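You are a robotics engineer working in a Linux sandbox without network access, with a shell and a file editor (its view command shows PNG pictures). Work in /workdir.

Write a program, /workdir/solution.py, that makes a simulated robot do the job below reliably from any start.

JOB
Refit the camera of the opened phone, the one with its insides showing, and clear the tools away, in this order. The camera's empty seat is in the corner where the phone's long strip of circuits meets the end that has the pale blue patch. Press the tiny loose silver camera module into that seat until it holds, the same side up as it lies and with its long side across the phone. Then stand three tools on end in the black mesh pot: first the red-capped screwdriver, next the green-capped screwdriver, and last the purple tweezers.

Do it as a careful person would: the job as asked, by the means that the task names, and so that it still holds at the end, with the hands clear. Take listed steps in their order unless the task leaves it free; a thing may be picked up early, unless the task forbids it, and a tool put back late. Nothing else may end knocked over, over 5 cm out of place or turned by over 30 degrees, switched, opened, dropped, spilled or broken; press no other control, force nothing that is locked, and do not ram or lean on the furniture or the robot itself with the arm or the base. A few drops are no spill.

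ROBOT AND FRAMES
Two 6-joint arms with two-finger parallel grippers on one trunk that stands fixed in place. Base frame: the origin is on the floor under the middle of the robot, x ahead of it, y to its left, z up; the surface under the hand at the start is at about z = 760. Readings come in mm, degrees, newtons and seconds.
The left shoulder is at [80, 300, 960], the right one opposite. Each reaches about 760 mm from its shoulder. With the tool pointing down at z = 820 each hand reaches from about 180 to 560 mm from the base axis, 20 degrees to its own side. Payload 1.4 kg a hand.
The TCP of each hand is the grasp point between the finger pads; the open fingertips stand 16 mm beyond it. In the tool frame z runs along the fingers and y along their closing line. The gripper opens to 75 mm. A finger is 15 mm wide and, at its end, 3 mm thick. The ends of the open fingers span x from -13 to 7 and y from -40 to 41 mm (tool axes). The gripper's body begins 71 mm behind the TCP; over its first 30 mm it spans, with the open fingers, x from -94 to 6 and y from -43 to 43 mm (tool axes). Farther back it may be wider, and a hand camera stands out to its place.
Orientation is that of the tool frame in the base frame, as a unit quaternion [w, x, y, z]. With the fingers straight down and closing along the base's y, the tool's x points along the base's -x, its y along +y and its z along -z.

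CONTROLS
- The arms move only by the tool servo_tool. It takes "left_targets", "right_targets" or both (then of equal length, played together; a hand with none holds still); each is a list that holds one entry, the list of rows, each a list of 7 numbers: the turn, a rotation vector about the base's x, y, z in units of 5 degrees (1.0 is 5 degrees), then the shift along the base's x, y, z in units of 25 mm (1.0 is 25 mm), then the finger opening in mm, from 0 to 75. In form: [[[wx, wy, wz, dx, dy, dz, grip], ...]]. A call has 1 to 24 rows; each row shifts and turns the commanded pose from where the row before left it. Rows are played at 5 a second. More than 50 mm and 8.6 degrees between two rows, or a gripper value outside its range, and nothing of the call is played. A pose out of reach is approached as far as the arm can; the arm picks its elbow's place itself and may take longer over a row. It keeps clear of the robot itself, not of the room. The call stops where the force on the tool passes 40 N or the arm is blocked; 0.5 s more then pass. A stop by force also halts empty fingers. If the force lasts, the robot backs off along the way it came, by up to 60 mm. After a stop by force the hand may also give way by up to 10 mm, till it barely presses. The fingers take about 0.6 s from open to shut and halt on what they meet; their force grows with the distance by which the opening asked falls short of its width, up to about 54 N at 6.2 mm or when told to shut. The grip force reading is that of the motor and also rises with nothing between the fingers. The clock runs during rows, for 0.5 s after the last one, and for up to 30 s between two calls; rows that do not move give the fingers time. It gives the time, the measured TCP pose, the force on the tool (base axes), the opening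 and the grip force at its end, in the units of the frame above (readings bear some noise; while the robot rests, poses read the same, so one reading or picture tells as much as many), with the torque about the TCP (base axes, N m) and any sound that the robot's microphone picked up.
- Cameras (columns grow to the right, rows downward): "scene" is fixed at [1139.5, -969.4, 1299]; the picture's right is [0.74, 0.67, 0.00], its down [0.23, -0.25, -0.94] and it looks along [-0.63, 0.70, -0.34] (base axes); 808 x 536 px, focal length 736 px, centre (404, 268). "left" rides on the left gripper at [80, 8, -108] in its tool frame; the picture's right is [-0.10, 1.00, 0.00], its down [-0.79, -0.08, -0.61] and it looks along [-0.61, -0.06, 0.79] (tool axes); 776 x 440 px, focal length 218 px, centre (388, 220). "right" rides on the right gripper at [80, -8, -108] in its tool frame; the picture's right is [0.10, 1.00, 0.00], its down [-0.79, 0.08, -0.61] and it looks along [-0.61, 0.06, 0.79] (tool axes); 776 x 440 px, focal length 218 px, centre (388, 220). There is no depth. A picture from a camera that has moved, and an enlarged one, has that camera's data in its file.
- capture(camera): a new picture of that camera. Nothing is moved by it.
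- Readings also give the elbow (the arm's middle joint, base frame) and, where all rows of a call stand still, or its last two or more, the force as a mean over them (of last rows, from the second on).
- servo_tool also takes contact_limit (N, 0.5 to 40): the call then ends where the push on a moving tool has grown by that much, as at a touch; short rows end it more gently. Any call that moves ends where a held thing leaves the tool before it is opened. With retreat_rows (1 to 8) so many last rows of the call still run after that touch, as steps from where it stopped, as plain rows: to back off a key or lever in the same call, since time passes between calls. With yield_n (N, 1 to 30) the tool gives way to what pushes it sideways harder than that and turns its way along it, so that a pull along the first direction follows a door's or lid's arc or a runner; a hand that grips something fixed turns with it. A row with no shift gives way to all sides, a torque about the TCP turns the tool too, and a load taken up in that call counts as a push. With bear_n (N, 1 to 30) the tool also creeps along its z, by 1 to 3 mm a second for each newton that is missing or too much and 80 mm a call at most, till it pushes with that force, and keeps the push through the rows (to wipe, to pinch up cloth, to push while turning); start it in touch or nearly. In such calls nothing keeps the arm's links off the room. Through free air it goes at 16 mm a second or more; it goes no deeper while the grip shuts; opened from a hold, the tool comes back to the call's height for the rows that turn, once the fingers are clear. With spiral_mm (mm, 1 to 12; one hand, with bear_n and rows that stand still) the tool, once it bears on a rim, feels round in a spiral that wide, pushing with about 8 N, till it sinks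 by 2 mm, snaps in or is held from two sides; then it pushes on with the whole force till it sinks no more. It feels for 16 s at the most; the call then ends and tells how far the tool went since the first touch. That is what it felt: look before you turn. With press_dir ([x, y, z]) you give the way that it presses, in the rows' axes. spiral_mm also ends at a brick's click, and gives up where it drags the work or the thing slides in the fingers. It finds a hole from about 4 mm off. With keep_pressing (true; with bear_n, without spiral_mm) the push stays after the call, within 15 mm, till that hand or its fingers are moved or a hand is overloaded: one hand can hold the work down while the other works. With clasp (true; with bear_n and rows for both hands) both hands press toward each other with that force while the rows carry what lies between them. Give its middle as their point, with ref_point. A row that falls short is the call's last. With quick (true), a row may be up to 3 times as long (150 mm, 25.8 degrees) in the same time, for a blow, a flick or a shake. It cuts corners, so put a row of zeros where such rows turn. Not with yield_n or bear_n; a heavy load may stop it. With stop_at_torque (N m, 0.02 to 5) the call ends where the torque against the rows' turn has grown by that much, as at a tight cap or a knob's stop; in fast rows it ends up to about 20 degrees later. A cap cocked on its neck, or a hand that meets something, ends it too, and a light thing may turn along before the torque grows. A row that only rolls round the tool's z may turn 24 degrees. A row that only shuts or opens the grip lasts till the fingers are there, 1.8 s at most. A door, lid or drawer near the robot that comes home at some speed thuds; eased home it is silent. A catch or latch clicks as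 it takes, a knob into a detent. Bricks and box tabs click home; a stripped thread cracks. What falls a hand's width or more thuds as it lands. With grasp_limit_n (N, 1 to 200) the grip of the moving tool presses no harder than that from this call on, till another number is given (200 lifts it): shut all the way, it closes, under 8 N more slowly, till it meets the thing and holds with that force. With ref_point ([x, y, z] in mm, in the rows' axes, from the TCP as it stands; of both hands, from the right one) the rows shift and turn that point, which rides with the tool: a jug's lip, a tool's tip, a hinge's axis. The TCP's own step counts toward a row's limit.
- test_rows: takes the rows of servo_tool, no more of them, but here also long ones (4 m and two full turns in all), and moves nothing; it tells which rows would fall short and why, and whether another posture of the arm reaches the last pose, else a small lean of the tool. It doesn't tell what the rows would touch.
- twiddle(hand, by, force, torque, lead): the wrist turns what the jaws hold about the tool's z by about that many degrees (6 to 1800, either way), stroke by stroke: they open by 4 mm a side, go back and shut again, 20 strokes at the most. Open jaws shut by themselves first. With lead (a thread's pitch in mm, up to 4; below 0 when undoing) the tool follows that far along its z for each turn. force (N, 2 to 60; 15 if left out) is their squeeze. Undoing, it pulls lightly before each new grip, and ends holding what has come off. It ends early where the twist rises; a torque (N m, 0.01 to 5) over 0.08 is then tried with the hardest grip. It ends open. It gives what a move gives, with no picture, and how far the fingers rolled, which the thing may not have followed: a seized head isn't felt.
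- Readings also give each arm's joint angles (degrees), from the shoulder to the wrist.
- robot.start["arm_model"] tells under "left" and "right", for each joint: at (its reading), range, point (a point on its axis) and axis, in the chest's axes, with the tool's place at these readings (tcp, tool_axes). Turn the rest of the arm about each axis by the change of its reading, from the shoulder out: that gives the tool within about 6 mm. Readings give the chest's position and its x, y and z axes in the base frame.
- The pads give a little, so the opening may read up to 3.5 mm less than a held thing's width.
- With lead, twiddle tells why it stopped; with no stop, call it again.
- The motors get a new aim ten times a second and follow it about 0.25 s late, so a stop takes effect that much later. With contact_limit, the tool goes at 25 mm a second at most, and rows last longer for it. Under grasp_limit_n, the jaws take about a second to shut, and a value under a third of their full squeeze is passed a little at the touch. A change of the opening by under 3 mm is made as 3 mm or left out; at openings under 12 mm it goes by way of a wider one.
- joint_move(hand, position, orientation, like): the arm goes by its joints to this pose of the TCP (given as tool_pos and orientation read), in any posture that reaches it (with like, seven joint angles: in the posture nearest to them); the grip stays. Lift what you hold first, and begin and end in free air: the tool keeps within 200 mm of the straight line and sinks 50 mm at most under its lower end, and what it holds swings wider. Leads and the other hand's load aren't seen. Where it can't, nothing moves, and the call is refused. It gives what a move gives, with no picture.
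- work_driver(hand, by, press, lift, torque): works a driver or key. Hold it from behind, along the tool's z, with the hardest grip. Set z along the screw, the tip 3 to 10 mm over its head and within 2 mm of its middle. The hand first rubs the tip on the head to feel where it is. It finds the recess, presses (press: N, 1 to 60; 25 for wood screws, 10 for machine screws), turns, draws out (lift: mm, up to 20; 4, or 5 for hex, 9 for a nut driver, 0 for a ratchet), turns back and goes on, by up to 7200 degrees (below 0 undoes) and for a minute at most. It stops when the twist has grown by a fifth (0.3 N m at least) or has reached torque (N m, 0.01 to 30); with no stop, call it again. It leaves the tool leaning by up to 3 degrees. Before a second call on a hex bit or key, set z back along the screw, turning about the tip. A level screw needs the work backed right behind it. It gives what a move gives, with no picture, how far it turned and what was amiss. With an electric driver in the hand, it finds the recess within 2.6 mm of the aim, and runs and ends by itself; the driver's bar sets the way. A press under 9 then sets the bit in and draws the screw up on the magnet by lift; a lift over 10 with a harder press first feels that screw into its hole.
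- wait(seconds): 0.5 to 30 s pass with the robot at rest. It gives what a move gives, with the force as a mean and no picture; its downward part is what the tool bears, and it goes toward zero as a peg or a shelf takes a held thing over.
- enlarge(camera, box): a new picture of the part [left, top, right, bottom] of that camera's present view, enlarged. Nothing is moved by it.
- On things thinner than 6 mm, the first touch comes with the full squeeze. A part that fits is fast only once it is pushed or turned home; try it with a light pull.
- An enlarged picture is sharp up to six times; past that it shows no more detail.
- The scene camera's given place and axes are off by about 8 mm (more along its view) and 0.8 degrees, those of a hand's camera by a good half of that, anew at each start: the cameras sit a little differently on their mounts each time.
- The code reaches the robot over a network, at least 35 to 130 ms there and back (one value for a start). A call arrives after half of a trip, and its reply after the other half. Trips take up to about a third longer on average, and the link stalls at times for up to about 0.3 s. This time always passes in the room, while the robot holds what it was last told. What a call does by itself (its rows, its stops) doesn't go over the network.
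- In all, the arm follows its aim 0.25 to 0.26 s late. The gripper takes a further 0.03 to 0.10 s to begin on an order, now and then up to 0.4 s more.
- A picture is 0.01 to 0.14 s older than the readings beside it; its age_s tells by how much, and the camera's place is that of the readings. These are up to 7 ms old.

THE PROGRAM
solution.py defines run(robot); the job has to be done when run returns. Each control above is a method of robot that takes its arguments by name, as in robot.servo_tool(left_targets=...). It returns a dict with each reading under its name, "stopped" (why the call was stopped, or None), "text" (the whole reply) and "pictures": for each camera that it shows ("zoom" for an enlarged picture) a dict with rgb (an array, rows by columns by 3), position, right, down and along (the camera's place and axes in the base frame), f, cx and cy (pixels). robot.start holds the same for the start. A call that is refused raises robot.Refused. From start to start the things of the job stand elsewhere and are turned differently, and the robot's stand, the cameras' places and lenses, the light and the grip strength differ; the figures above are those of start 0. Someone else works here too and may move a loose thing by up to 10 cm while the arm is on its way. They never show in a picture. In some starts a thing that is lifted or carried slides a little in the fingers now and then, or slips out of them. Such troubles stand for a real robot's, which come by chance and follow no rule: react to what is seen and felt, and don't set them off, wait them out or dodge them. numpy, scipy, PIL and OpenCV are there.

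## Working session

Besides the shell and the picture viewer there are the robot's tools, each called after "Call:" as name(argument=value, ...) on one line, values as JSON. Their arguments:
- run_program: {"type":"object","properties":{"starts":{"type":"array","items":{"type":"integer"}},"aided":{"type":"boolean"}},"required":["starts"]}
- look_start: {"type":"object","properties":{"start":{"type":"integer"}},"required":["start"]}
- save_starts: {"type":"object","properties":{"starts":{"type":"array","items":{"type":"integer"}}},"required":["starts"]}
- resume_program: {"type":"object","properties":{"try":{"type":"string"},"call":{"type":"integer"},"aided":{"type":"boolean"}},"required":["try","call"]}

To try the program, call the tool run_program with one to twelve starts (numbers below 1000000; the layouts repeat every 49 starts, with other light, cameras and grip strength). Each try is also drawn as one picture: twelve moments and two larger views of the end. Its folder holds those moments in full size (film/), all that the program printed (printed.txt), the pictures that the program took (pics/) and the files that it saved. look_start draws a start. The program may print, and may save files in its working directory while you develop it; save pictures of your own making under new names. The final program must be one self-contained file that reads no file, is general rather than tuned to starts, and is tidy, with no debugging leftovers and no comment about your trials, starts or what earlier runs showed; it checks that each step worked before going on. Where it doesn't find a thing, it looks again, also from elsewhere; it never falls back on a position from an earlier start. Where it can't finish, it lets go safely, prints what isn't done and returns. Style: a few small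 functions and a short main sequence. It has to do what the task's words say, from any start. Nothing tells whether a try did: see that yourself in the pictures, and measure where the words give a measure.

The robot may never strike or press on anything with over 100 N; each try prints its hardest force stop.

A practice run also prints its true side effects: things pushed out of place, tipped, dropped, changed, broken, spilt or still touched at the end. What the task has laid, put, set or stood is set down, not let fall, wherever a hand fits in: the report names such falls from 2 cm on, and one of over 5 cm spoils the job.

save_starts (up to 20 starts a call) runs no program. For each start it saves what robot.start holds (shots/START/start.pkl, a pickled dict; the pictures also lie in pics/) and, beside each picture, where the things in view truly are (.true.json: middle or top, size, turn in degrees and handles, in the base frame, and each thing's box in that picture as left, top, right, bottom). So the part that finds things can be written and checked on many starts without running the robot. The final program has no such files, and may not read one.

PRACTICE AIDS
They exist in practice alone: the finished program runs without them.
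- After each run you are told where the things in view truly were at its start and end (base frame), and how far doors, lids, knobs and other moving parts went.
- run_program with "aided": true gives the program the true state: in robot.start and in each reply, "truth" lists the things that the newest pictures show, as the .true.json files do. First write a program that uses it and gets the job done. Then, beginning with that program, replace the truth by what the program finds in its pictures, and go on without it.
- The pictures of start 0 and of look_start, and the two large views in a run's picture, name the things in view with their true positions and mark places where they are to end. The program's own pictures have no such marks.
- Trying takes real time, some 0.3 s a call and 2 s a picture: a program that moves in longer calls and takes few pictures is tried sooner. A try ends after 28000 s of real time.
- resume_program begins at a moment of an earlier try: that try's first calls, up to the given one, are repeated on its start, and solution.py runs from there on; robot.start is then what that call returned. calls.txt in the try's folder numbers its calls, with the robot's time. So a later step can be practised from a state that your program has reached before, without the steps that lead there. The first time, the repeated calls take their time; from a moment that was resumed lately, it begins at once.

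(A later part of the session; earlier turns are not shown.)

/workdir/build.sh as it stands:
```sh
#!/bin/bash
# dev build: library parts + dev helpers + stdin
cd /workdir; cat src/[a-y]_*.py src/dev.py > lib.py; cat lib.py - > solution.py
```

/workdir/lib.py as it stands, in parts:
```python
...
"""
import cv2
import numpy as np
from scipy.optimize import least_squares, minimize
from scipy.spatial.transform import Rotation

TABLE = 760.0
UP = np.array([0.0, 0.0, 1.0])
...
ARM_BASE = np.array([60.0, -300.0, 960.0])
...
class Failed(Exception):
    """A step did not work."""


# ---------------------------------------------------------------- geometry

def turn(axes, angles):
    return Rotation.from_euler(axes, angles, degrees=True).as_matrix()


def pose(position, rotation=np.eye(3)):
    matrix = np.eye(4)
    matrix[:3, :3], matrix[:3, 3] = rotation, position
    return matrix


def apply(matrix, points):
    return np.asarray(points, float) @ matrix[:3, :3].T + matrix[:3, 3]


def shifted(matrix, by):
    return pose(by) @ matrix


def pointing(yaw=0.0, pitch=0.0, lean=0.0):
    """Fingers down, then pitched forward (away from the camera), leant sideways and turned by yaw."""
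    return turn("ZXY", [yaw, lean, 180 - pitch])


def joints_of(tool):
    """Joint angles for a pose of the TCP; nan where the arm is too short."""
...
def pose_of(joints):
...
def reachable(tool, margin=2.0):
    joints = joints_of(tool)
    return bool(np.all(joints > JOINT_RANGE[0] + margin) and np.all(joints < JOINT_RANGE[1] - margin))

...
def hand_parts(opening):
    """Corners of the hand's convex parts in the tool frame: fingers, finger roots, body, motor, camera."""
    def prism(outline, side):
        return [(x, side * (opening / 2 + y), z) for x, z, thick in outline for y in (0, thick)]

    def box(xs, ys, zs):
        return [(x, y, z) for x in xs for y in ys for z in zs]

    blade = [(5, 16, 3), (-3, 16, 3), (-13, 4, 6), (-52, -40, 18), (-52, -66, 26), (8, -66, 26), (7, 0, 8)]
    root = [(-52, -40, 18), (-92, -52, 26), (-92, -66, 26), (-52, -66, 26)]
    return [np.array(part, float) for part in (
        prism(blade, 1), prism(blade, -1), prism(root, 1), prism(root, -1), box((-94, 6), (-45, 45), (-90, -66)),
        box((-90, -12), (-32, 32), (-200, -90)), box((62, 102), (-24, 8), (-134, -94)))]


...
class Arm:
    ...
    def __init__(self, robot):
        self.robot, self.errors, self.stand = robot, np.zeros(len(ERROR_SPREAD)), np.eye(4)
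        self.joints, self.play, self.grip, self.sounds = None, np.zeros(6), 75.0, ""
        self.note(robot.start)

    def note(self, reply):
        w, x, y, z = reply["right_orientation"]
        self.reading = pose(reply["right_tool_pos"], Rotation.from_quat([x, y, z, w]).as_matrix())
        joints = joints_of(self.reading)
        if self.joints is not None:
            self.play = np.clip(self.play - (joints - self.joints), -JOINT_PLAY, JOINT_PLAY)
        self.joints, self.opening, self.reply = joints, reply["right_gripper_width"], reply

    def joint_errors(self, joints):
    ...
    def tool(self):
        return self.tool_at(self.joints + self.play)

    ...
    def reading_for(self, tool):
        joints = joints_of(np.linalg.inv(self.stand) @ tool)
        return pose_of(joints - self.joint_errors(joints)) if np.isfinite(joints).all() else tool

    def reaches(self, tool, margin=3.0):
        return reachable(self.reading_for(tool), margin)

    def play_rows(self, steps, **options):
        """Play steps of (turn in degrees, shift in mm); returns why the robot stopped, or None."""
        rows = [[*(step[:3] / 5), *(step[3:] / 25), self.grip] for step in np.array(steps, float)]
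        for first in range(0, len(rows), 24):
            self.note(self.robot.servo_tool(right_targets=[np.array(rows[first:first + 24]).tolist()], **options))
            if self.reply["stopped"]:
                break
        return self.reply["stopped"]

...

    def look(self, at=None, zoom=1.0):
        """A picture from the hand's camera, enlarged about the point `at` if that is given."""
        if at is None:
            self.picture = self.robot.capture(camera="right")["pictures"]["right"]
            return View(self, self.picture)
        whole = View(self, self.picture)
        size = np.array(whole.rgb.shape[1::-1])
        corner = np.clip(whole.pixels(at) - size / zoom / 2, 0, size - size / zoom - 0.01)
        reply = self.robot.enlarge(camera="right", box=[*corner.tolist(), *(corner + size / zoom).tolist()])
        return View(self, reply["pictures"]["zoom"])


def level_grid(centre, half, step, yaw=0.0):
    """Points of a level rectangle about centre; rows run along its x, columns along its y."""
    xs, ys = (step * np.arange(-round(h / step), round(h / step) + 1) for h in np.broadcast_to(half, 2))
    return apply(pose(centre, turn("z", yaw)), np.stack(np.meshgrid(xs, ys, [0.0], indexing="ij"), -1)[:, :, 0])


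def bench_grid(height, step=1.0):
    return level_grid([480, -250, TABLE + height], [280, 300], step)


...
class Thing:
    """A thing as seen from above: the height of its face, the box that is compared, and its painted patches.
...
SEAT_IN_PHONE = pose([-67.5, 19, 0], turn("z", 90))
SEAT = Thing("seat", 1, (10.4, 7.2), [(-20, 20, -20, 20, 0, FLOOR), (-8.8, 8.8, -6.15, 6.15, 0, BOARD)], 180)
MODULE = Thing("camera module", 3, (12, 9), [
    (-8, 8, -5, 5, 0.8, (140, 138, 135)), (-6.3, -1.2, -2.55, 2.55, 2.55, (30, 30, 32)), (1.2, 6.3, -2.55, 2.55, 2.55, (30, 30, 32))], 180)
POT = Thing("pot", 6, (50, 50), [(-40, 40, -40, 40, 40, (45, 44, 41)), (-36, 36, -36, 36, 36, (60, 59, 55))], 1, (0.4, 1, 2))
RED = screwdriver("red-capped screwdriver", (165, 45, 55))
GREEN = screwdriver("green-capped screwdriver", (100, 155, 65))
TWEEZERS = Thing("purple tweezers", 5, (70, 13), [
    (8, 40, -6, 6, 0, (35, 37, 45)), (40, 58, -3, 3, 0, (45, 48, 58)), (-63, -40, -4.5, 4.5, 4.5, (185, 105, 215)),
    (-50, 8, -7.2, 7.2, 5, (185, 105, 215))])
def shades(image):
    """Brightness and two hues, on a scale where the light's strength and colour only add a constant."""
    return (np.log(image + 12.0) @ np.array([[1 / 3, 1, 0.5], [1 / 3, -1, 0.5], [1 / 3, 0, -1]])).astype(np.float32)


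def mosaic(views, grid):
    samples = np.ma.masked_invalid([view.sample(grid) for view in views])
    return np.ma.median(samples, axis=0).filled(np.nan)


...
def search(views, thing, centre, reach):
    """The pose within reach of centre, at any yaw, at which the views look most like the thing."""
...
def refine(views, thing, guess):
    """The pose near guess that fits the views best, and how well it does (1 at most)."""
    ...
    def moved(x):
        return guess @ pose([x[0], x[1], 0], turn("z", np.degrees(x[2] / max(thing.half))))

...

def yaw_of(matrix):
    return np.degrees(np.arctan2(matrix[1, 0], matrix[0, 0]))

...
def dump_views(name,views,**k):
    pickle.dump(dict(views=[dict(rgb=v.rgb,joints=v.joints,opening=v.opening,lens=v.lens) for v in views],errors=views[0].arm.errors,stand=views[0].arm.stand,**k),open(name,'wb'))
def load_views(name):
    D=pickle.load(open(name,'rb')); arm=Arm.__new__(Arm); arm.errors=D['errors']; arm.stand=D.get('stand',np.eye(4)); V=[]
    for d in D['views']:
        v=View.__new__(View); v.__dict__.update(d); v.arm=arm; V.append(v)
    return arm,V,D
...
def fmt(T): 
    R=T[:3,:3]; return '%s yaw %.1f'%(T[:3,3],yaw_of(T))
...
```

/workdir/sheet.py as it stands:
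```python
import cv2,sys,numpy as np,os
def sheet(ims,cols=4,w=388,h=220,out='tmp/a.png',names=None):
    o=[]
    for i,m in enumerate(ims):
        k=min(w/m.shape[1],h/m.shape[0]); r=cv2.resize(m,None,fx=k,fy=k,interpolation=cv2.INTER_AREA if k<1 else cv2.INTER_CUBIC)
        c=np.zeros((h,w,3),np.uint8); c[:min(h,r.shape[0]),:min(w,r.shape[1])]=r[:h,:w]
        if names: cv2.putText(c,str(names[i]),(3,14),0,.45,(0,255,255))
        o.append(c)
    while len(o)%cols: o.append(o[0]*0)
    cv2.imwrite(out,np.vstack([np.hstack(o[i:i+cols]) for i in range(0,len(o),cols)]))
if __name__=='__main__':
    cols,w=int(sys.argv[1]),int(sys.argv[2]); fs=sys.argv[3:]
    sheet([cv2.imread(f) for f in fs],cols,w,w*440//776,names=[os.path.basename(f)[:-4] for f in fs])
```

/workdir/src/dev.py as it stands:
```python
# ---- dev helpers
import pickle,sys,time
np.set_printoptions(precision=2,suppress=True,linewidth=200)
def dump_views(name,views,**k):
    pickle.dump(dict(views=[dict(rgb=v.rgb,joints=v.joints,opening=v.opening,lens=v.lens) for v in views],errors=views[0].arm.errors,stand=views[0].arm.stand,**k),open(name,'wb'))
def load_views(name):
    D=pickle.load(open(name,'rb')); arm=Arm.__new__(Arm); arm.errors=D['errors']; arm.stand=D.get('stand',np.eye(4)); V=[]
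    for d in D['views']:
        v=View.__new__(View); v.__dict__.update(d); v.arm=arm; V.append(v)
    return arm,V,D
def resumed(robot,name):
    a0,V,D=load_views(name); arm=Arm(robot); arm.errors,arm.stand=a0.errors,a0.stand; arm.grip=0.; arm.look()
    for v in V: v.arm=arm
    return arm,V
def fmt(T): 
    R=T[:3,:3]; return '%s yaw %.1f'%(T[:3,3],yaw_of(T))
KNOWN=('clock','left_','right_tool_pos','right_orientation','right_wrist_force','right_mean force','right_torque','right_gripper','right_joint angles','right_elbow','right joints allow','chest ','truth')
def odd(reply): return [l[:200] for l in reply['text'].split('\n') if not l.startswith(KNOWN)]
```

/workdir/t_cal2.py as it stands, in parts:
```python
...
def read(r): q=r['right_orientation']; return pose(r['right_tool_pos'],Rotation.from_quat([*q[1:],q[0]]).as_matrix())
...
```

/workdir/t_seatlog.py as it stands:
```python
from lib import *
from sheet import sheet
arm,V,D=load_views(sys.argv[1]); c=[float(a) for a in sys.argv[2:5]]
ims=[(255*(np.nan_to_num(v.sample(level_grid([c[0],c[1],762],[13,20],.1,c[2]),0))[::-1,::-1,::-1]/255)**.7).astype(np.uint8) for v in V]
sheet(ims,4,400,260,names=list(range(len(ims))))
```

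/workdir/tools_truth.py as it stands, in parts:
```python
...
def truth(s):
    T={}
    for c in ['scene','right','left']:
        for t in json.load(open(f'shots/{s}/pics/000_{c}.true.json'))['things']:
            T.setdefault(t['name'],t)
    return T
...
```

Call:
resume_program(try="014_start21", call=134, aided=true)

```text
start 21: the program ran to its end; ended at 246 s after 73 calls; force stops 0; side effects: none; picture: runs/015_start21/film.png
truly, at the start (base frame, mm): opened phone middle [352.0, -146.0, 763.0], turned -93.0 degrees; red-capped screwdriver middle [428.0, -267.0, 766.0], turned 87.0 degrees; pen pot middle [566.0, -127.0, 809.0], turned -63.0 degrees; green-capped screwdriver middle [432.0, -310.0, 766.0], turned 87.0 degrees; purple tweezers middle [621.0, -237.0, 764.0], turned 18.0 degrees; steel pry card middle [413.0, -310.0, 760.0], turned -138.0 degrees; green swivel cap middle [493.0, -302.0, 770.0], turned to -2.9 degrees (shut 0.0, open 360.0); red swivel cap middle [489.0, -259.0, 770.0], turned to -2.9 degrees (shut 0.0, open 360.0); heating plate switch middle [413.0, -418.0, 780.0], turned to -11.0 degrees (shut -11.0, open 11.0); steel tweezers leg middle [498.0, -329.0, 763.0], turned to -0.0 degrees (shut 0.0, open 1.0); steel tweezers middle [493.0, -325.0, 763.0], turned -154.0 degrees; camera module middle [490.0, -170.0, 761.0], turned -82.0 degrees; tape roll middle [566.0, -370.0, 770.0], turned -160.0 degrees; bubble wrap middle [582.0, -366.0, 761.0], its own corners [[533.0, -314.0, 761.0], [527.0, -410.0, 761.0], [630.0, -418.0, 761.0], [637.0, -322.0, 761.0]], 100% lying open; screen heating plate middle [511.0, -494.0, 771.0], turned -93.0 degrees; white phone middle [456.0, 79.0, 765.0],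 turned -85.0 degrees
truly, at the end (base frame, mm): opened phone middle [353.0, -145.0, 763.0], turned -92.0 degrees; red-capped screwdriver middle [428.0, -267.0, 766.0], turned 87.0 degrees; pen pot middle [612.0, -48.0, 809.0], turned -64.0 degrees; green-capped screwdriver middle [432.0, -310.0, 766.0], turned 87.0 degrees; purple tweezers middle [621.0, -237.0, 764.0], turned 18.0 degrees; camera module middle [374.0, -77.0, 763.0], turned 91.0 degrees; opened phone side key middle [392.0, -107.0, 764.0], slid to -0.0 (shut 0.0, open 1.0); cracked black phone middle [455.0, -4.0, 764.0], turned -88.0 degrees; white phone side key middle [495.0, 46.0, 765.0], slid to -0.0 (shut 0.0, open 1.0); white phone middle [456.0, 79.0, 765.0], turned -85.0 degrees; yellowed phone case middle [456.0, 79.0, 765.0], turned -85.0 degrees; red swivel cap middle [489.0, -259.0, 770.0], turned to -2.9 degrees (shut 0.0, open 360.0); steel pry card middle [413.0, -310.0, 760.0], turned -138.0 degrees; alcohol bottle middle [580.0, 73.0, 808.0], turned 14.0 degrees; lid middle [580.0, 73.0, 852.0], turned 14.0 degrees; green swivel cap middle [493.0, -302.0, 770.0], turned to -2.9 degrees (shut 0.0, open 360.0)
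truly, parts that move: green swivel cap turns from 0 (shut) to 360 (open) degrees: -2.9 at the start, -2.9 to -2.9 on the way, -2.9 at the end; red swivel cap turns from 0 (shut) to 360 (open) degrees: -2.9 at the start, -2.9 to -2.9 on the way, -2.9 at the end; heating plate switch turns from -11 (shut) to 11 (open) degrees: -11 at the start, -11 to -11 on the way, -11 at the end; steel tweezers leg turns from 0 (shut) to 1 (open) degrees: -0 at the start, -0 to -0 on the way, -0 at the end; opened phone side key slides from 0 (shut) to 1 (open) mm: -0 at the start, -0 to -0 on the way, -0 at the end; cracked black phone side key slides from 0 (shut) to 1 (open) mm: -0 at the start, -0 to -0 on the way, -0 at the end; white phone side key slides from 0 (shut) to 1 (open) mm: -0 at the start, -0 to -0 on the way, -0 at the end
  bear 1 tip [383.92 -78.04 769.06] [-1.1, -1.5, 3.2] None [] [([374.0, -79.0, 764.0], 87.0, 1, [762.0, 765.0])]
  bear 6 tip [384.22 -77.39 767.79] [-0.4, -0.4, 6.8] None [] [([374.0, -79.0, 763.0], 87.0, 7, [761.0, 765.0])]
  bear 1 tip [384.12 -77.45 767.81] [0.3, -0.5, 5.1] None [] [([374.0, -79.0, 763.0], 87.0, 7, [761.0, 765.0])]
  bear 12 tip [386.03 -75.9  767.02] [-0.4, -0.8, 11.2] None ['heard: snap'] [([374.0, -78.0, 763.0], 91.0, 2, [761.0, 764.0])]
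  bear 1 tip [385.83 -76.01 767.44] [1.1, 0.3, 6.7] None [] [([374.0, -78.0, 763.0], 91.0, 2, [761.0, 764.0])]
  bear 20 tip [381.76 -78.91 766.39] [-0.5, -1.2, 19.2] None [] [([374.0, -78.0, 763.0], 91.0, 0, [761.0, 764.0])]
  bear 1 tip [381.66 -78.39 767.22] [0.6, -0.5, 6.5] None [] [([374.0, -78.0, 763.0], 91.0, 0, [761.0, 764.0])]
  bear 30 tip [382.42 -77.11 765.37] [-3.1, -4.1, 25.1] None [] [([374.0, -77.0, 763.0], 91.0, 0, [761.0, 764.0])]
  bear 1 tip [382.24 -77.28 766.96] [1.0, 0.1, 7.6] None [] [([374.0, -77.0, 763.0], 91.0, 0, [761.0, 764.0])]
```

```bash
cd /workdir; python t_seatlog.py runs/015_start21/log.pkl 380 -80 -90
```

```text
(no output)
```

View /workdir/tmp/a.png

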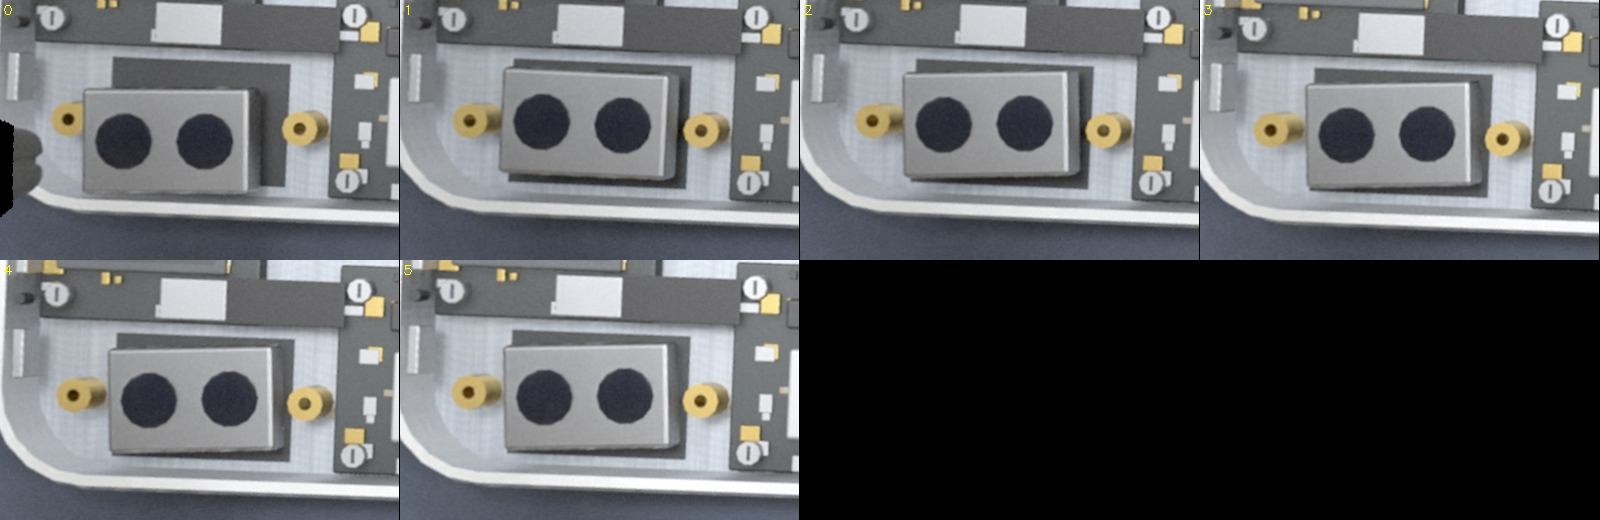

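```bash
cd /workdir
python - <<'E'
p='/workdir/src/b_arm.py'; s=open(p).read()
s=s.replace("blade = [(5, 16, 3), (-3, 16, 3), (-13, 4, 6),","blade = [(6, 16, 3), (-8, 16, 3), (-13, 4, 6),")
s=s.replace('''        self.joints, self.play, self.grip, self.sounds = None, np.zeros(6), 75.0, ""
''','''        self.joints, self.play, self.grip, self.heard = None, np.zeros(6), 75.0, ""
        self.picture = robot.start["pictures"].get("right")
''')
s=s.replace('''        self.joints, self.opening, self.reply = joints, reply["right_gripper_width"], reply
''','''        self.joints, self.opening = joints, reply["right_gripper_width"]
        self.heard += " ".join(line for line in reply["text"].splitlines() if line.startswith("heard"))
''')
a=s.index("    def play_rows"); b=s.index("    def look(")
s=s[:a]+'''    def holding(self):
        return self.grip == 0 and self.opening > 1.5

    def play_rows(self, steps, **options):
        """Play steps of (turn in degrees, shift in mm)."""
        rows = [[*(step[:3] / 5), *(step[3:] / 25), self.grip] for step in np.array(steps, float)]
        for first in range(0, len(rows), 24):
            reply = self.robot.servo_tool(right_targets=[np.array(rows[first:first + 24]).tolist()], **options)
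            self.note(reply)
            if reply["stopped"]:
                raise Stopped(reply["stopped"])

    def follow(self, readings, **options):
        self.play_rows([np.r_[Rotation.from_matrix(b[:3, :3] @ a[:3, :3].T).as_rotvec(degrees=True), b[:3, 3] - a[:3, 3]]
                        for a, b in zip([self.reading] + readings, readings)], **options)

    def move(self, tool, step=25.0, **options):
        goal = self.reading_for(tool)
        if not reachable(goal, 0.5):
            raise Failed("a pose is out of reach")
        self.follow(way(self.reading, goal, step), **options)

    def settle(self, tool, within, tries=12):
        """Come to rest at a pose despite the joints' friction; the last bit is left to the three big joints."""
        for attempt in range(tries):
            now = self.tool()
            miss = tool[:3, 3] - now[:3, 3]
            askew = Rotation.from_matrix(tool[:3, :3] @ now[:3, :3].T).magnitude() > np.radians(1.5)
            if not askew and np.linalg.norm(miss * [1, 1, 0.5]) < within:
                return
            if askew or np.linalg.norm(miss) > 6:
                self.move(tool, 12.0)
            else:
                rates = [(pose_of(self.joints + 0.1 * unit) - self.reading)[:3, 3] / 0.1 for unit in np.eye(6)[:3]]
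                self.follow([pose_of(self.joints + np.r_[np.linalg.solve(np.transpose(rates), miss), 0, 0, 0])])

    def bear(self, force, rows=6, **options):
        """Creep down until the fingertips push with this force."""
        self.play_rows(np.zeros((rows, 6)), bear_n=force, press_dir=[0, 0, -1], **options)

    def set_grip(self, opening):
        if opening != self.grip:
            self.grip = float(opening)
            self.play_rows(np.zeros((3, 6)))

'''+s[b:]
open(p,'w').write(s)
p='/workdir/src/a_geometry.py'; s=open(p).read()
s=s.replace('''    """A step did not work."""
''','''    """A step did not work."""


class Stopped(Failed):
    """The robot ended a move early."""
''')
s=s.rstrip('\n')+'''


def way(start, goal, step=25.0):
    """Poses up to the goal: the TCP on a straight line, the wrist turning by the way its joints allow."""
    first, last, shift = joints_of(start), joints_of(goal), goal[:3, 3] - start[:3, 3]
    count = int(max(np.linalg.norm(shift) / step, np.abs(last - first).sum() / 7)) + 1
    shares = np.arange(1, count + 1) / count
    by_joints = [pose_of(first + share * (last - first)) for share in shares]
    straight = [pose(start[:3, 3] + share * shift, on_way[:3, :3]) for share, on_way in zip(shares, by_joints)]
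    return straight if all(reachable(on_way, 0.5) for on_way in straight) else by_joints


'''
open(p,'w').write(s)
E
cat > t_clut.py <<'E'
from lib import *
from sheet import sheet
ims=[]
for s in [0,3,11,31,46,21]:
    arm,V,D=load_views(f'tmp/cal{s}.pkl')
    g=level_grid([480,-250,762],[230,220],2.)
    m=mosaic([V[i] for i in (0,1,3,4,8,11)],g); sh=shades(m); d=sh-np.nanmedian(sh,axis=(0,1))
    edge=cv2.morphologyEx(np.nan_to_num(sh[...,0]),cv2.MORPH_GRADIENT,np.ones((3,3)))
    c=~(np.linalg.norm(d[...,1:],axis=2)<0.11)|(edge>0.3)|(d[...,0]>.55)
    o=np.nan_to_num(m).astype(np.uint8); o[c]=o[c]//2+[120,0,0]
    ims.append(o[::-1,::-1,::-1].copy())
sheet(ims,3,442,462)
E
./build.sh <<E
def run(robot): pass
E
python t_clut.py
```

```text
(no output)
```

View /workdir/tmp/a.png

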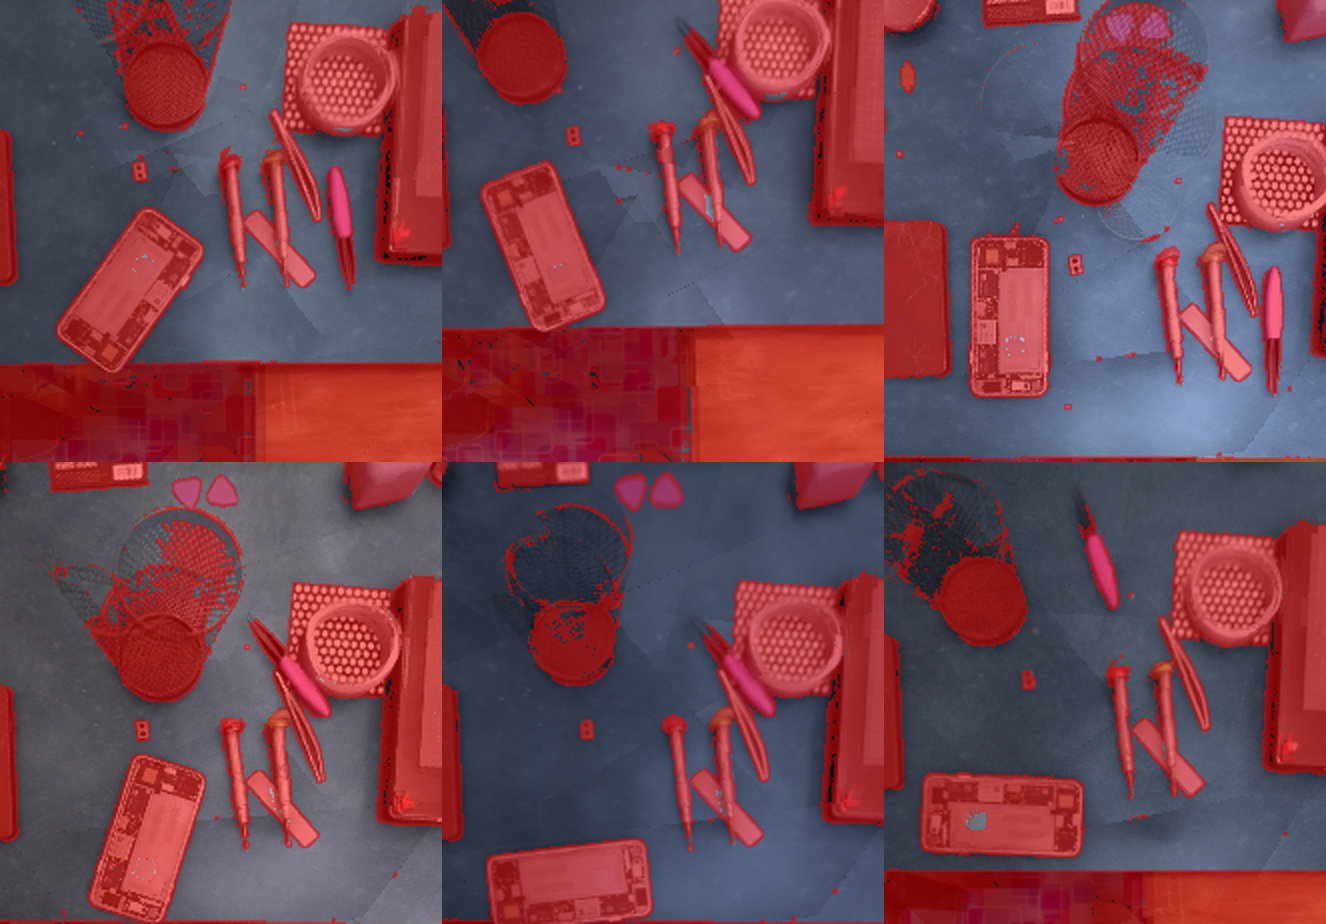

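```bash
cd /workdir; python - <<'E'
p='/workdir/src/a_geometry.py'; s=open(p).read()
s=s.replace('''import cv2
import numpy as np
from scipy.optimize import least_squares, minimize
''','''from collections import namedtuple
from functools import cache
from itertools import product

import cv2
import numpy as np
from scipy.optimize import least_squares, minimize
from scipy.spatial import ConvexHull
''')
open(p,'w').write(s)
p='/workdir/src/d_find.py'; s=open(p).read()
s=s.replace('''MODULE = Thing("camera module", 3, (12, 9), [
    (-8, 8, -5, 5, 0.8, (140, 138, 135)), (-6.3, -1.2, -2.55, 2.55, 2.55, (30, 30, 32)), (1.2, 6.3, -2.55, 2.55, 2.55, (30, 30, 32))], 180)
''','''MODULE = Thing("camera module", 3, (12, 9), [
    (-8, 8, -5, 5, 0.8, (140, 138, 135)), (-6.7, -1.3, -2.7, 2.7, 2.7, (30, 30, 32)), (1.3, 6.7, -2.7, 2.7, 2.7, (30, 30, 32))], 180)
LENSES = Thing("camera module", 3, (7.6, 4.4), MODULE.patches, 180)
''')
s=s.replace('''def yaw_of(matrix):''','''def locate(views, thing, centre, reach):
    return refine(views, thing, search(views, thing, centre, reach))


def yaw_of(matrix):''')
open(p,'w').write(s)
E
cat > src/e_bench.py <<'E'

# ---------------------------------------------------------------- the bench and the room on it

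POT_FLOOR, POT_RIM, OVER_ALL, WALL = 767.0, 858.0, 912.0, 35.0
POT_WALL = np.array([[*turn("z", angle)[:2, 0] * 39, z] for angle in range(0, 360, 8) for z in np.linspace(POT_FLOOR, POT_RIM, 12)])
MIDDLE, BENCH_REACH = np.array([480.0, -250.0, TABLE]), 250.0
OVERVIEW = [(350, -370, 935, -10, 0), (350, -160, 935, 20, 0), (430, -260, 935, 0, 10),
            (530, -370, 945, -10, 25), (530, -170, 945, 15, 25)]


@cache
def hand_faces(opening):
    return [ConvexHull(part).equations for part in hand_parts(opening)]


def gap(tool, opening, points):
    """The least distance between the hand and the points."""
    near = apply(np.linalg.inv(tool), points)
    return min((near @ faces[:, :3].T + faces[:, 3]).max(1).min() for faces in hand_faces(opening))


class Bench:
    """What the latest pictures tell of the bench, and ways of the hand over it."""

    def __init__(self, arm):
        self.arm, self.views, self.pot, self.clutter, self.standing = arm, [], None, None, {}
        self.load, self.chance = np.zeros((0, 3)), np.random.default_rng(0)

    def look_over(self):
        """Take new pictures of the whole bench, each time from slightly different places."""
        self.views = []
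        for x, y, z, yaw, pitch in OVERVIEW:
            dx, dy, spin = self.chance.uniform(-20, 20, 3)
            self.travel(self.raised(pose([x + dx, y + dy, z], pointing(yaw + spin, pitch)), OVER_ALL))
            self.views.append(self.arm.look())
        seen = shades(mosaic(self.views, bench_grid(2.0, 2.0)))
        seen -= np.nanmedian(seen[40:-40, 50:-50], axis=(0, 1))
        edges = cv2.morphologyEx(np.nan_to_num(seen[..., 0]), cv2.MORPH_GRADIENT, np.ones((3, 3))) > 0.3
        bare = (np.linalg.norm(seen[..., 1:], axis=2) < 0.11) & (seen[..., 0] < 0.55) & ~edges
        self.clutter = cv2.medianBlur(np.uint8(~bare), 5)
        dump(self.views, "over")  #D

    def find(self, thing):
        for _ in range(3):
            place, score = locate(self.views, thing, MIDDLE, BENCH_REACH)
            log("find", thing.name, fmt(place), score)  #D
            if score > thing.least:
                return place
            self.look_over()
        raise Failed(f"the {thing.name} is not to be seen")

    def cluttered(self, points):
        """The share of the points (last axis but one) that are not over bare mat."""
        cells = np.round((points[..., :2] - bench_grid(2.0, 2.0)[0, 0, :2]) / 2).astype(int)
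        cells = cells.clip(0, np.array(self.clutter.shape) - 1)
        return self.clutter[cells[..., 0], cells[..., 1]].mean(-1)

    def room(self, tool, opening):
        """How far the hand stays from the pot, the wall and the low things on the bench; negative out of reach."""
        if not self.arm.reaches(tool, 8.0):
            return -99.0
        bulk = apply(tool, np.vstack(hand_parts(opening)[2:]))
        to_pot = 99.0 if self.pot is None else gap(tool, opening, POT_WALL + [*self.pot[:2, 3], 0])
        return min(to_pot, bulk[:, 2].min() - TABLE - 18, WALL - bulk[:, 1].max())

    def raised(self, tool, level):
        """The pose lifted until the hand and its load are over that level, and drawn in as far as the arm needs."""
        lowest = apply(tool, np.vstack([*hand_parts(0), self.load]))[:, 2].min()
        tool = shifted(tool, UP * max(0.0, level - lowest))
        inward = (ARM_BASE - tool[:3, 3]) * [1, 1, 0] / np.linalg.norm((ARM_BASE - tool[:3, 3])[:2])
        return next((drawn for drawn in (shifted(tool, inward * by) for by in range(0, 120, 5)) if self.arm.reaches(drawn)), tool)

    def travel(self, goal, low=False):
        """Up, across and down; with low, no higher than the pot makes it needful."""
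        start, opening = self.arm.tool(), round(self.arm.opening)
        for level in [TABLE + 14, TABLE + 35, TABLE + 70] * low + [OVER_ALL]:
            up, over = self.raised(start, level), self.raised(goal, level)
            for corner in (over, pose(over[:3, 3], up[:3, :3]), pose(up[:3, 3], over[:3, :3])):
                if level == OVER_ALL or (self.arm.reaches(corner) and all(
                        self.room(on_way, opening) > 5 for on_way in way(up, corner) + way(corner, over))):
                    log("travel", level, fmt(goal))  #D
                    for stop in (up, corner, over, goal):
                        self.arm.settle(stop, 8.0, 3)
                    return

    def look_at_pot(self):
        """Look into the pot from three sides: where it is, and which tools stick out of it."""
        views, bearing = [], np.degrees(np.arctan2(*(self.pot[:2, 3] - ARM_BASE[:2])[::-1]))
        for yaw in bearing + np.array([50, 20, -10]):
            self.travel(self.raised(pose([*self.pot[:2, 3], 940], pointing(yaw, 30)) @ pose([-15, 0, 0]), OVER_ALL))
            views.append(self.arm.look())
        dump(views, "pot")  #D
        self.pot, score = locate(views, POT, self.pot[:3, 3], 110)
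        log("pot", fmt(self.pot), score)  #D
        if score < POT.least:
            self.look_over()
            self.pot = self.find(POT)

    def check_pot(self):
        """Make sure that the pot, as far as the camera shows it, has not been moved."""
        view = self.arm.look()
        place, score = refine([view], POT, self.pot)
        log("check pot", place[:2, 3] - self.pot[:2, 3], score)  #D
        dump([view], "check")  #D
        if score and (score < 0.45 or np.linalg.norm(place[:2, 3] - self.pot[:2, 3]) > 8):
            raise Failed("the pot has been moved")


# ---------------------------------------------------------------- planning

Grip = namedtuple("Grip", "tool pitch width opening")


def grips_of(thing):
    """The ways to take a thing from above: poses of the tool in the thing's frame, fingertips on the bench."""
    if thing is MODULE:
        holds = [(0, spin, 16 if spin % 180 else 10) for spin in (0, 90, 180, 270)]
    else:
        holds = [(along, spin, 15 if thing is TWEEZERS else 9.5) for along in (-30, -5, 22) for spin in (0, 180)]
    return [Grip(pose([along, 0, -thing.height], pointing(spin, pitch)) @ pose([-min(6, pitch), 0, -16]), pitch, width, round(width + 12))
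            for (along, spin, width), pitch in product(holds, (0, 10, 20, 30, 36))]


def hand_cost(bench, tool, grip):
    """How awkward it is to have the hand there; infinite where it can't be."""
    room = bench.room(tool, grip.opening)
    return max(0.0, 20 - room) + max(0.0, tool[1, 3] - 100 * tool[1, 0] + 20) / 10 if room > 6 else np.inf


def grip_cost(bench, place, grip):
    tool = place @ grip.tool
    fingers = [(x, side * (grip.opening / 2 + y), 16) for x in range(-12, 8, 3) for y in (0, 3, 6) for side in (-1, 1)]
    return hand_cost(bench, tool, grip) + grip.pitch / 4 + 40 * bench.cluttered(apply(tool, fingers))


def cheapest(bench, choices):
    """The choice of (cost, ...) that costs least, with a little chance in it so that a second try differs."""
    possible = [choice for choice in choices if np.isfinite(choice[0])]
    return min(possible, key=lambda choice: choice[0] + bench.chance.uniform(0, 2), default=None)


def plan_relay(bench, thing, place, onward):
    """A grip, and a bare place to lay the thing, from which one of the onward grips can take it."""
    first = [(cost, grip) for grip in grips_of(thing) if np.isfinite(cost := grip_cost(bench, place, grip))]
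    outline = level_grid([0, 0, 0], (thing.half[0] + 6, 18), 5.0).reshape(-1, 3)
    spots = [pose([x, y, place[2, 3]], turn("z", yaw) @ place[:3, :3])
             for x, y, yaw in product(range(280, 621, 15), range(-420, -79, 15), range(0, 360, 20))]
    spots.sort(key=lambda spot: np.linalg.norm(spot[:3] - place[:3], axis=0) @ [20, 0, 0, 1])
    choices = []
    for spot in spots:
        if bench.cluttered(apply(spot, outline)) == 0:
            later = min(grip_cost(bench, spot, grip) for grip in onward) + np.linalg.norm(spot[:3, 3] - place[:3, 3]) / 20
            if np.isfinite(later):
                ways = [(cost + hand_cost(bench, spot @ grip.tool, grip) + later, grip, spot) for cost, grip in first]
                choices += [choice for choice in [cheapest(bench, ways)] if choice]
        if len(choices) == 60:
            break
    if not choices:
        raise Failed(f"the hand has no room to take the {thing.name}")
    return cheapest(bench, choices)[1:]


def plan(bench, thing, place, grips, goals):
    """A grip and one of the goals (cost, pose); or, if no grip serves both ends, a grip and a place to lay the thing first."""
    ends = [cheapest(bench, [(cost + hand_cost(bench, goal @ grip.tool, grip), grip, goal) for cost, goal in goals]) for grip in grips]
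    ends = [end for end in ends if end]
    if not ends:
        raise Failed(f"the hand can't bring the {thing.name} to its place")
    direct = cheapest(bench, [(cost + grip_cost(bench, place, grip), grip, goal) for cost, grip, goal in ends])
    log("plan", thing.name, "ends", [(round(c), g.pitch) for c, g, _ in ends], direct and (direct[0], direct[1][1:], fmt(direct[2])))  #D
    if direct:
        return *direct[1:], True
    return *plan_relay(bench, thing, place, [grip for _, grip, _ in sorted(ends, key=lambda end: end[0])[:4]]), False

E
cat > t_plan.py <<'E'
from lib import *
from tools_truth import truth
class FA(Arm):
    def __init__(s): s.errors=np.zeros(12); s.stand=np.eye(4)
def pot_goals(b,lean0):
    bearing=np.degrees(np.arctan2(*(b.pot[:2,3]-ARM_BASE[:2])[::-1]))
    return [(abs(l-lean0)/5+abs(t-22)/2+(h-8)/2, pose([*b.pot[:2,3],POT_FLOOR+h],turn('z',bearing+l+180))@pose([8,0,0],turn('y',90-t))@pose([-63,0,0])) for l in range(-40,41,20) for t in (16,22,28) for h in (8,15)]
for s in range(49):
    T=truth(s); b=Bench(FA()); b.pot=pose(T['pen pot']['centre']); b.clutter=np.zeros((281,301),np.uint8); o='%2d '%s
    def P(n,h,dy=0,dx=0): return pose([*T[n]['centre'][:2],760+h],turn('z',T[n]['yaw']+dy))@pose([dx,0,0])
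    S=P('opened phone',3)@SEAT_IN_PHONE
    jobs=[(MODULE,P('camera module',3,90),[g for g in grips_of(MODULE) if g.pitch<=10],[(0,shifted(S@pose([0,0,0],turn('z',a)),UP*9)) for a in (0,180)])]
    for th,dy,dx,l in ((RED,100,-6,40),(GREEN,100,-6,-40),(TWEEZERS,0,0,0)): jobs.append((th,P(th.name,th.height,dy,dx),grips_of(th),pot_goals(b,l)))
    for th,pl,gs,goals in jobs:
        t0=time.time()
        try:
            g,goal,d=plan(b,th,pl,gs,goals); tl=goal@g.tool
            o+='| %s p%2d w%2d r%3.0f/%3.0f y%4.0f p%2.0f %4.1fs '%('D' if d else 'relay',g.pitch,g.width,b.room(pl@g.tool,g.opening),b.room(tl,g.opening),yaw_of(tl@pose([0,0,0],turn('y',180-np.degrees(np.arccos(-tl[2,2]))*0)) ),np.degrees(np.arccos(-tl[2,2])),time.time()-t0)
        except Failed as e: o+='| FAIL '+str(e)[:30]
    print(o,flush=True)
E
cat >> src/dev.py <<'E'
LOG=[None,0,None]
def log(*a):
    if LOG[0]:
        print('%.0f'%LOG[2].clock,*[round(x,2) if isinstance(x,float) else x for x in a],file=LOG[0],flush=True)
def dump(views,tag):
    if LOG[0]: LOG[1]+=1; dump_views('v%03d_%s.pkl'%(LOG[1],tag),views); log('dump',LOG[1],tag)
def start_log(arm): LOG[0]=open('log.txt','w'); LOG[2]=arm
E
sed -i 's/^        self.joints, self.opening = joints, reply\["right_gripper_width"\]/&\n        self.clock, self.reply = reply["clock"], reply  #D/' src/b_arm.py
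./build.sh <<E
def run(robot): pass
E
timeout 550 python t_plan.py
```

```text
 0 | D p 0 w16 r  6/ 26 y -36 p 0  0.0s | relay p 0 w 9 r 36/ 38 y nan pnan  1.9s | D p 0 w 9 r 13/  9 y -30 p74  0.3s | D p 0 w15 r 38/ 11 y  10 p74  0.3s 
 1 | FAIL the hand has no room to take t| relay p10 w 9 r 24/ 47 y -53 p10  2.2s | D p 0 w 9 r  9/  9 y -30 p74  0.3s | relay p30 w15 r 24/ 29 y  59 p30  5.2s 
 2 | relay p36 w10 r  7/ 15 y  88 p36  3.5s | relay p 0 w 9 r 32/ 38 y nan pnan  1.7s | D p 0 w 9 r 28/  9 y -25 p74  0.3s | relay p20 w15 r 25/ 44 y  99 p20  3.7s 
 3 | relay p36 w10 r 12/ 15 y   8 p36  4.8s | D p10 w 9 r 43/  7 y  56 p78  0.3s | D p10 w 9 r 47/  7 y -24 p78  0.3s | relay p30 w15 r 29/ 29 y -81 p30  6.0s 
 4 | FAIL the hand has no room to take t| relay p 0 w 9 r 29/ 38 y  87 p 0  1.9s | D p 0 w 9 r 14/  9 y -28 p74  0.3s | D p 0 w15 r 38/  8 y  12 p74  0.3s 
 5 | D p 0 w16 r 13/ 47 y  87 p 0  0.0s | D p10 w 9 r 10/  7 y  52 p78  0.3s | D p 0 w 9 r 26/  9 y -28 p74  0.3s | relay p20 w15 r 27/ 48 y  79 p20  4.0s 
 6 | D p10 w16 r 22/ 19 y  97 p10  0.0s | D p10 w 9 r 19/  7 y  51 p78  0.3s | D p 0 w 9 r 28/  9 y -29 p74  0.4s | relay p36 w15 r  7/ 15 y  77 p36  8.5s 
 7 | D p 0 w16 r 19/ 47 y -44 p 0  0.0s | D p10 w 9 r 10/  7 y  50 p78  0.3s | D p10 w 9 r 19/  7 y -30 p78  0.3s | D p 0 w15 r 38/ 11 y  10 p74  0.3s 
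 8 | D p 0 w16 r 23/ 47 y 102 p 0  0.0s | D p 0 w 9 r 38/  9 y  54 p74  0.3s | D p 0 w 9 r 38/  9 y -26 p74  0.3s | relay p20 w15 r 53/ 29 y -81 p20  5.1s 
 9 | D p 0 w16 r 14/ 47 y  54 p 0  0.0s | D p 0 w 9 r 31/  9 y  57 p74  0.3s | D p 0 w 9 r 38/  9 y -23 p74  0.3s | relay p 0 w15 r 37/ 38 y  99 p 0  3.7s 
10 | relay p36 w10 r  6/ 15 y -72 p36  7.7s | relay p 0 w 9 r 32/ 32 y -13 p 0  2.0s | D p 0 w 9 r 23/  9 y -27 p74  0.3s | D p 0 w15 r 38/ 12 y  13 p74  0.3s 
11 | D p 0 w16 r 16/ 47 y  -0 p 0  0.0s | D p10 w 9 r 11/  7 y  47 p78  0.3s | D p 0 w 9 r 22/  9 y -33 p74  0.3s | D p 0 w15 r 38/  9 y   7 p74  0.3s 
12 | relay p36 w10 r  9/ 15 y   8 p36  4.8s | relay p 0 w 9 r 35/ 38 y-113 p 0  1.9s | D p 0 w 9 r 36/  9 y -30 p74  0.3s | relay p 0 w15 r 20/ 31 y  99 p 0  3.0s 
13 | D p 0 w16 r 19/ 36 y  -1 p 0  0.0s | D p10 w 9 r 14/  7 y  52 p78  0.3s | D p 0 w 9 r 23/  9 y -28 p74  0.3s | D p 0 w15 r 38/ 12 y  12 p74  0.3s 
14 | relay p36 w10 r 14/ 15 y  88 p36  3.0s | relay p 0 w 9 r 38/ 38 y nan pnan  1.9s | D p 0 w 9 r 27/  9 y -28 p74  0.3s | relay p10 w15 r 18/ 41 y  79 p10  5.6s 
15 | D p 0 w16 r 22/ 24 y   1 p 0  0.0s | D p10 w 9 r 16/  7 y  51 p78  0.3s | D p 0 w 9 r 21/  9 y -29 p74  0.3s | relay p20 w15 r 26/ 51 y  59 p20  4.1s 
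16 | D p 0 w16 r 12/ 21 y 100 p 0  0.0s | D p 0 w 9 r 38/  9 y  62 p74  0.3s | D p 0 w 9 r 38/  9 y -18 p74  0.3s | relay p 0 w15 r 38/ 38 y  99 p 0  3.3s 
17 | D p 0 w16 r  7/ 47 y -83 p 0  0.0s | D p 0 w 9 r 21/  9 y  51 p74  0.3s | D p 0 w 9 r 38/  9 y -29 p74  0.3s | relay p 0 w15 r 37/ 38 y  99 p 0  3.1s 
18 | D p 0 w16 r  8/ 47 y  14 p 0  0.0s | D p 0 w 9 r 11/  9 y  55 p74  0.3s | D p 0 w 9 r 38/  9 y -25 p74  0.3s | relay p 0 w15 r 29/ 38 y  99 p 0  3.9s 
19 | relay p36 w10 r 15/ 15 y  88 p36  6.1s | D p 0 w 9 r 10/  9 y  55 p74  0.3s | D p 0 w 9 r 38/  9 y -25 p74  0.3s | relay p 0 w15 r 25/ 38 y  79 p 0  3.7s 
20 | D p 0 w16 r 25/ 47 y  -1 p 0  0.0s | relay p 0 w 9 r 38/ 38 y nan pnan  2.1s | relay p 0 w 9 r 38/ 38 y  87 p 0  2.1s | D p 0 w15 r 38/  9 y   1 p74  0.3s 
21 | relay p36 w10 r 11/ 15 y -72 p36  6.0s | D p 0 w 9 r 38/  9 y  59 p74  0.3s | D p 0 w 9 r 38/  9 y -21 p74  0.3s | relay p20 w15 r 38/ 49 y  78 p20  8.5s 
22 | relay p36 w10 r 10/ 15 y 108 p36  7.5s | D p 0 w 9 r 19/  9 y  57 p74  0.3s | D p 0 w 9 r 38/  9 y -23 p74  0.3s | relay p 0 w15 r 37/ 38 y  79 p 0  3.6s 
23 | D p10 w16 r  6/ 19 y  97 p10  0.0s | relay p 0 w 9 r 38/ 38 y  87 p 0  1.8s | D p 0 w 9 r 12/  9 y -29 p74  0.3s | relay p30 w15 r 29/ 29 y  79 p30  4.1s 
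24 | D p 0 w16 r 24/ 47 y  81 p 0  0.0s | D p 0 w 9 r 18/  9 y  55 p74  0.3s | D p 0 w 9 r 38/  9 y -25 p74  0.3s | relay p 0 w15 r 27/ 35 y  99 p 0  3.6s 
25 | D p 0 w16 r 18/ 47 y  94 p 0  0.0s | D p 0 w 9 r 38/  9 y  60 p74  0.3s | D p 0 w 9 r 38/  9 y -20 p74  0.3s | relay p 0 w15 r 38/ 38 y  79 p 0  3.5s 
26 | D p 0 w16 r 23/ 47 y  74 p 0  0.0s | D p 0 w 9 r 38/  9 y  54 p74  0.3s | D p 0 w 9 r 38/  9 y -26 p74  0.3s | relay p 0 w15 r 38/ 27 y-101 p 0  2.7s 
27 | D p 0 w16 r 11/ 27 y -19 p 0  0.1s | D p 0 w 9 r 35/ 10 y  60 p74  0.3s | D p 0 w 9 r 38/ 10 y -20 p74  0.3s | relay p 0 w15 r 38/ 38 y-101 p 0  3.0s 
28 | relay p 0 w16 r  9/ 17 y 118 p 0  4.3s | relay p 0 w 9 r 38/ 38 y nan pnan  1.9s | D p 0 w 9 r 19/  9 y -28 p74  0.3s | D p 0 w15 r 38/ 12 y  12 p74  0.3s 
29 | D p 0 w16 r  9/ 47 y -30 p 0  0.0s | D p 0 w 9 r 31/  9 y  58 p74  0.3s | D p 0 w 9 r 38/  9 y -22 p74  0.3s | relay p 0 w15 r 38/ 38 y  79 p 0  3.4s 
30 | relay p36 w10 r 14/ 15 y -12 p36  2.9s | relay p 0 w 9 r 38/ 38 y nan pnan  1.8s | D p 0 w 9 r 24/ 11 y -26 p74  0.3s | relay p20 w15 r 24/ 46 y  79 p20  3.9s /workdir/t_plan.py:18: RuntimeWarning: invalid value encountered in arccos
  o+='| %s p%2d w%2d r%3.0f/%3.0f y%4.0f p%2.0f %4.1fs '%('D' if d else 'relay',g.pitch,g.width,b.room(pl@g.tool,g.opening),b.room(tl,g.opening),yaw_of(tl@pose([0,0,0],turn('y',180-np.degrees(np.arccos(-tl[2,2]))*0)) ),np.degrees(np.arccos(-tl[2,2])),time.time()-t0)
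```

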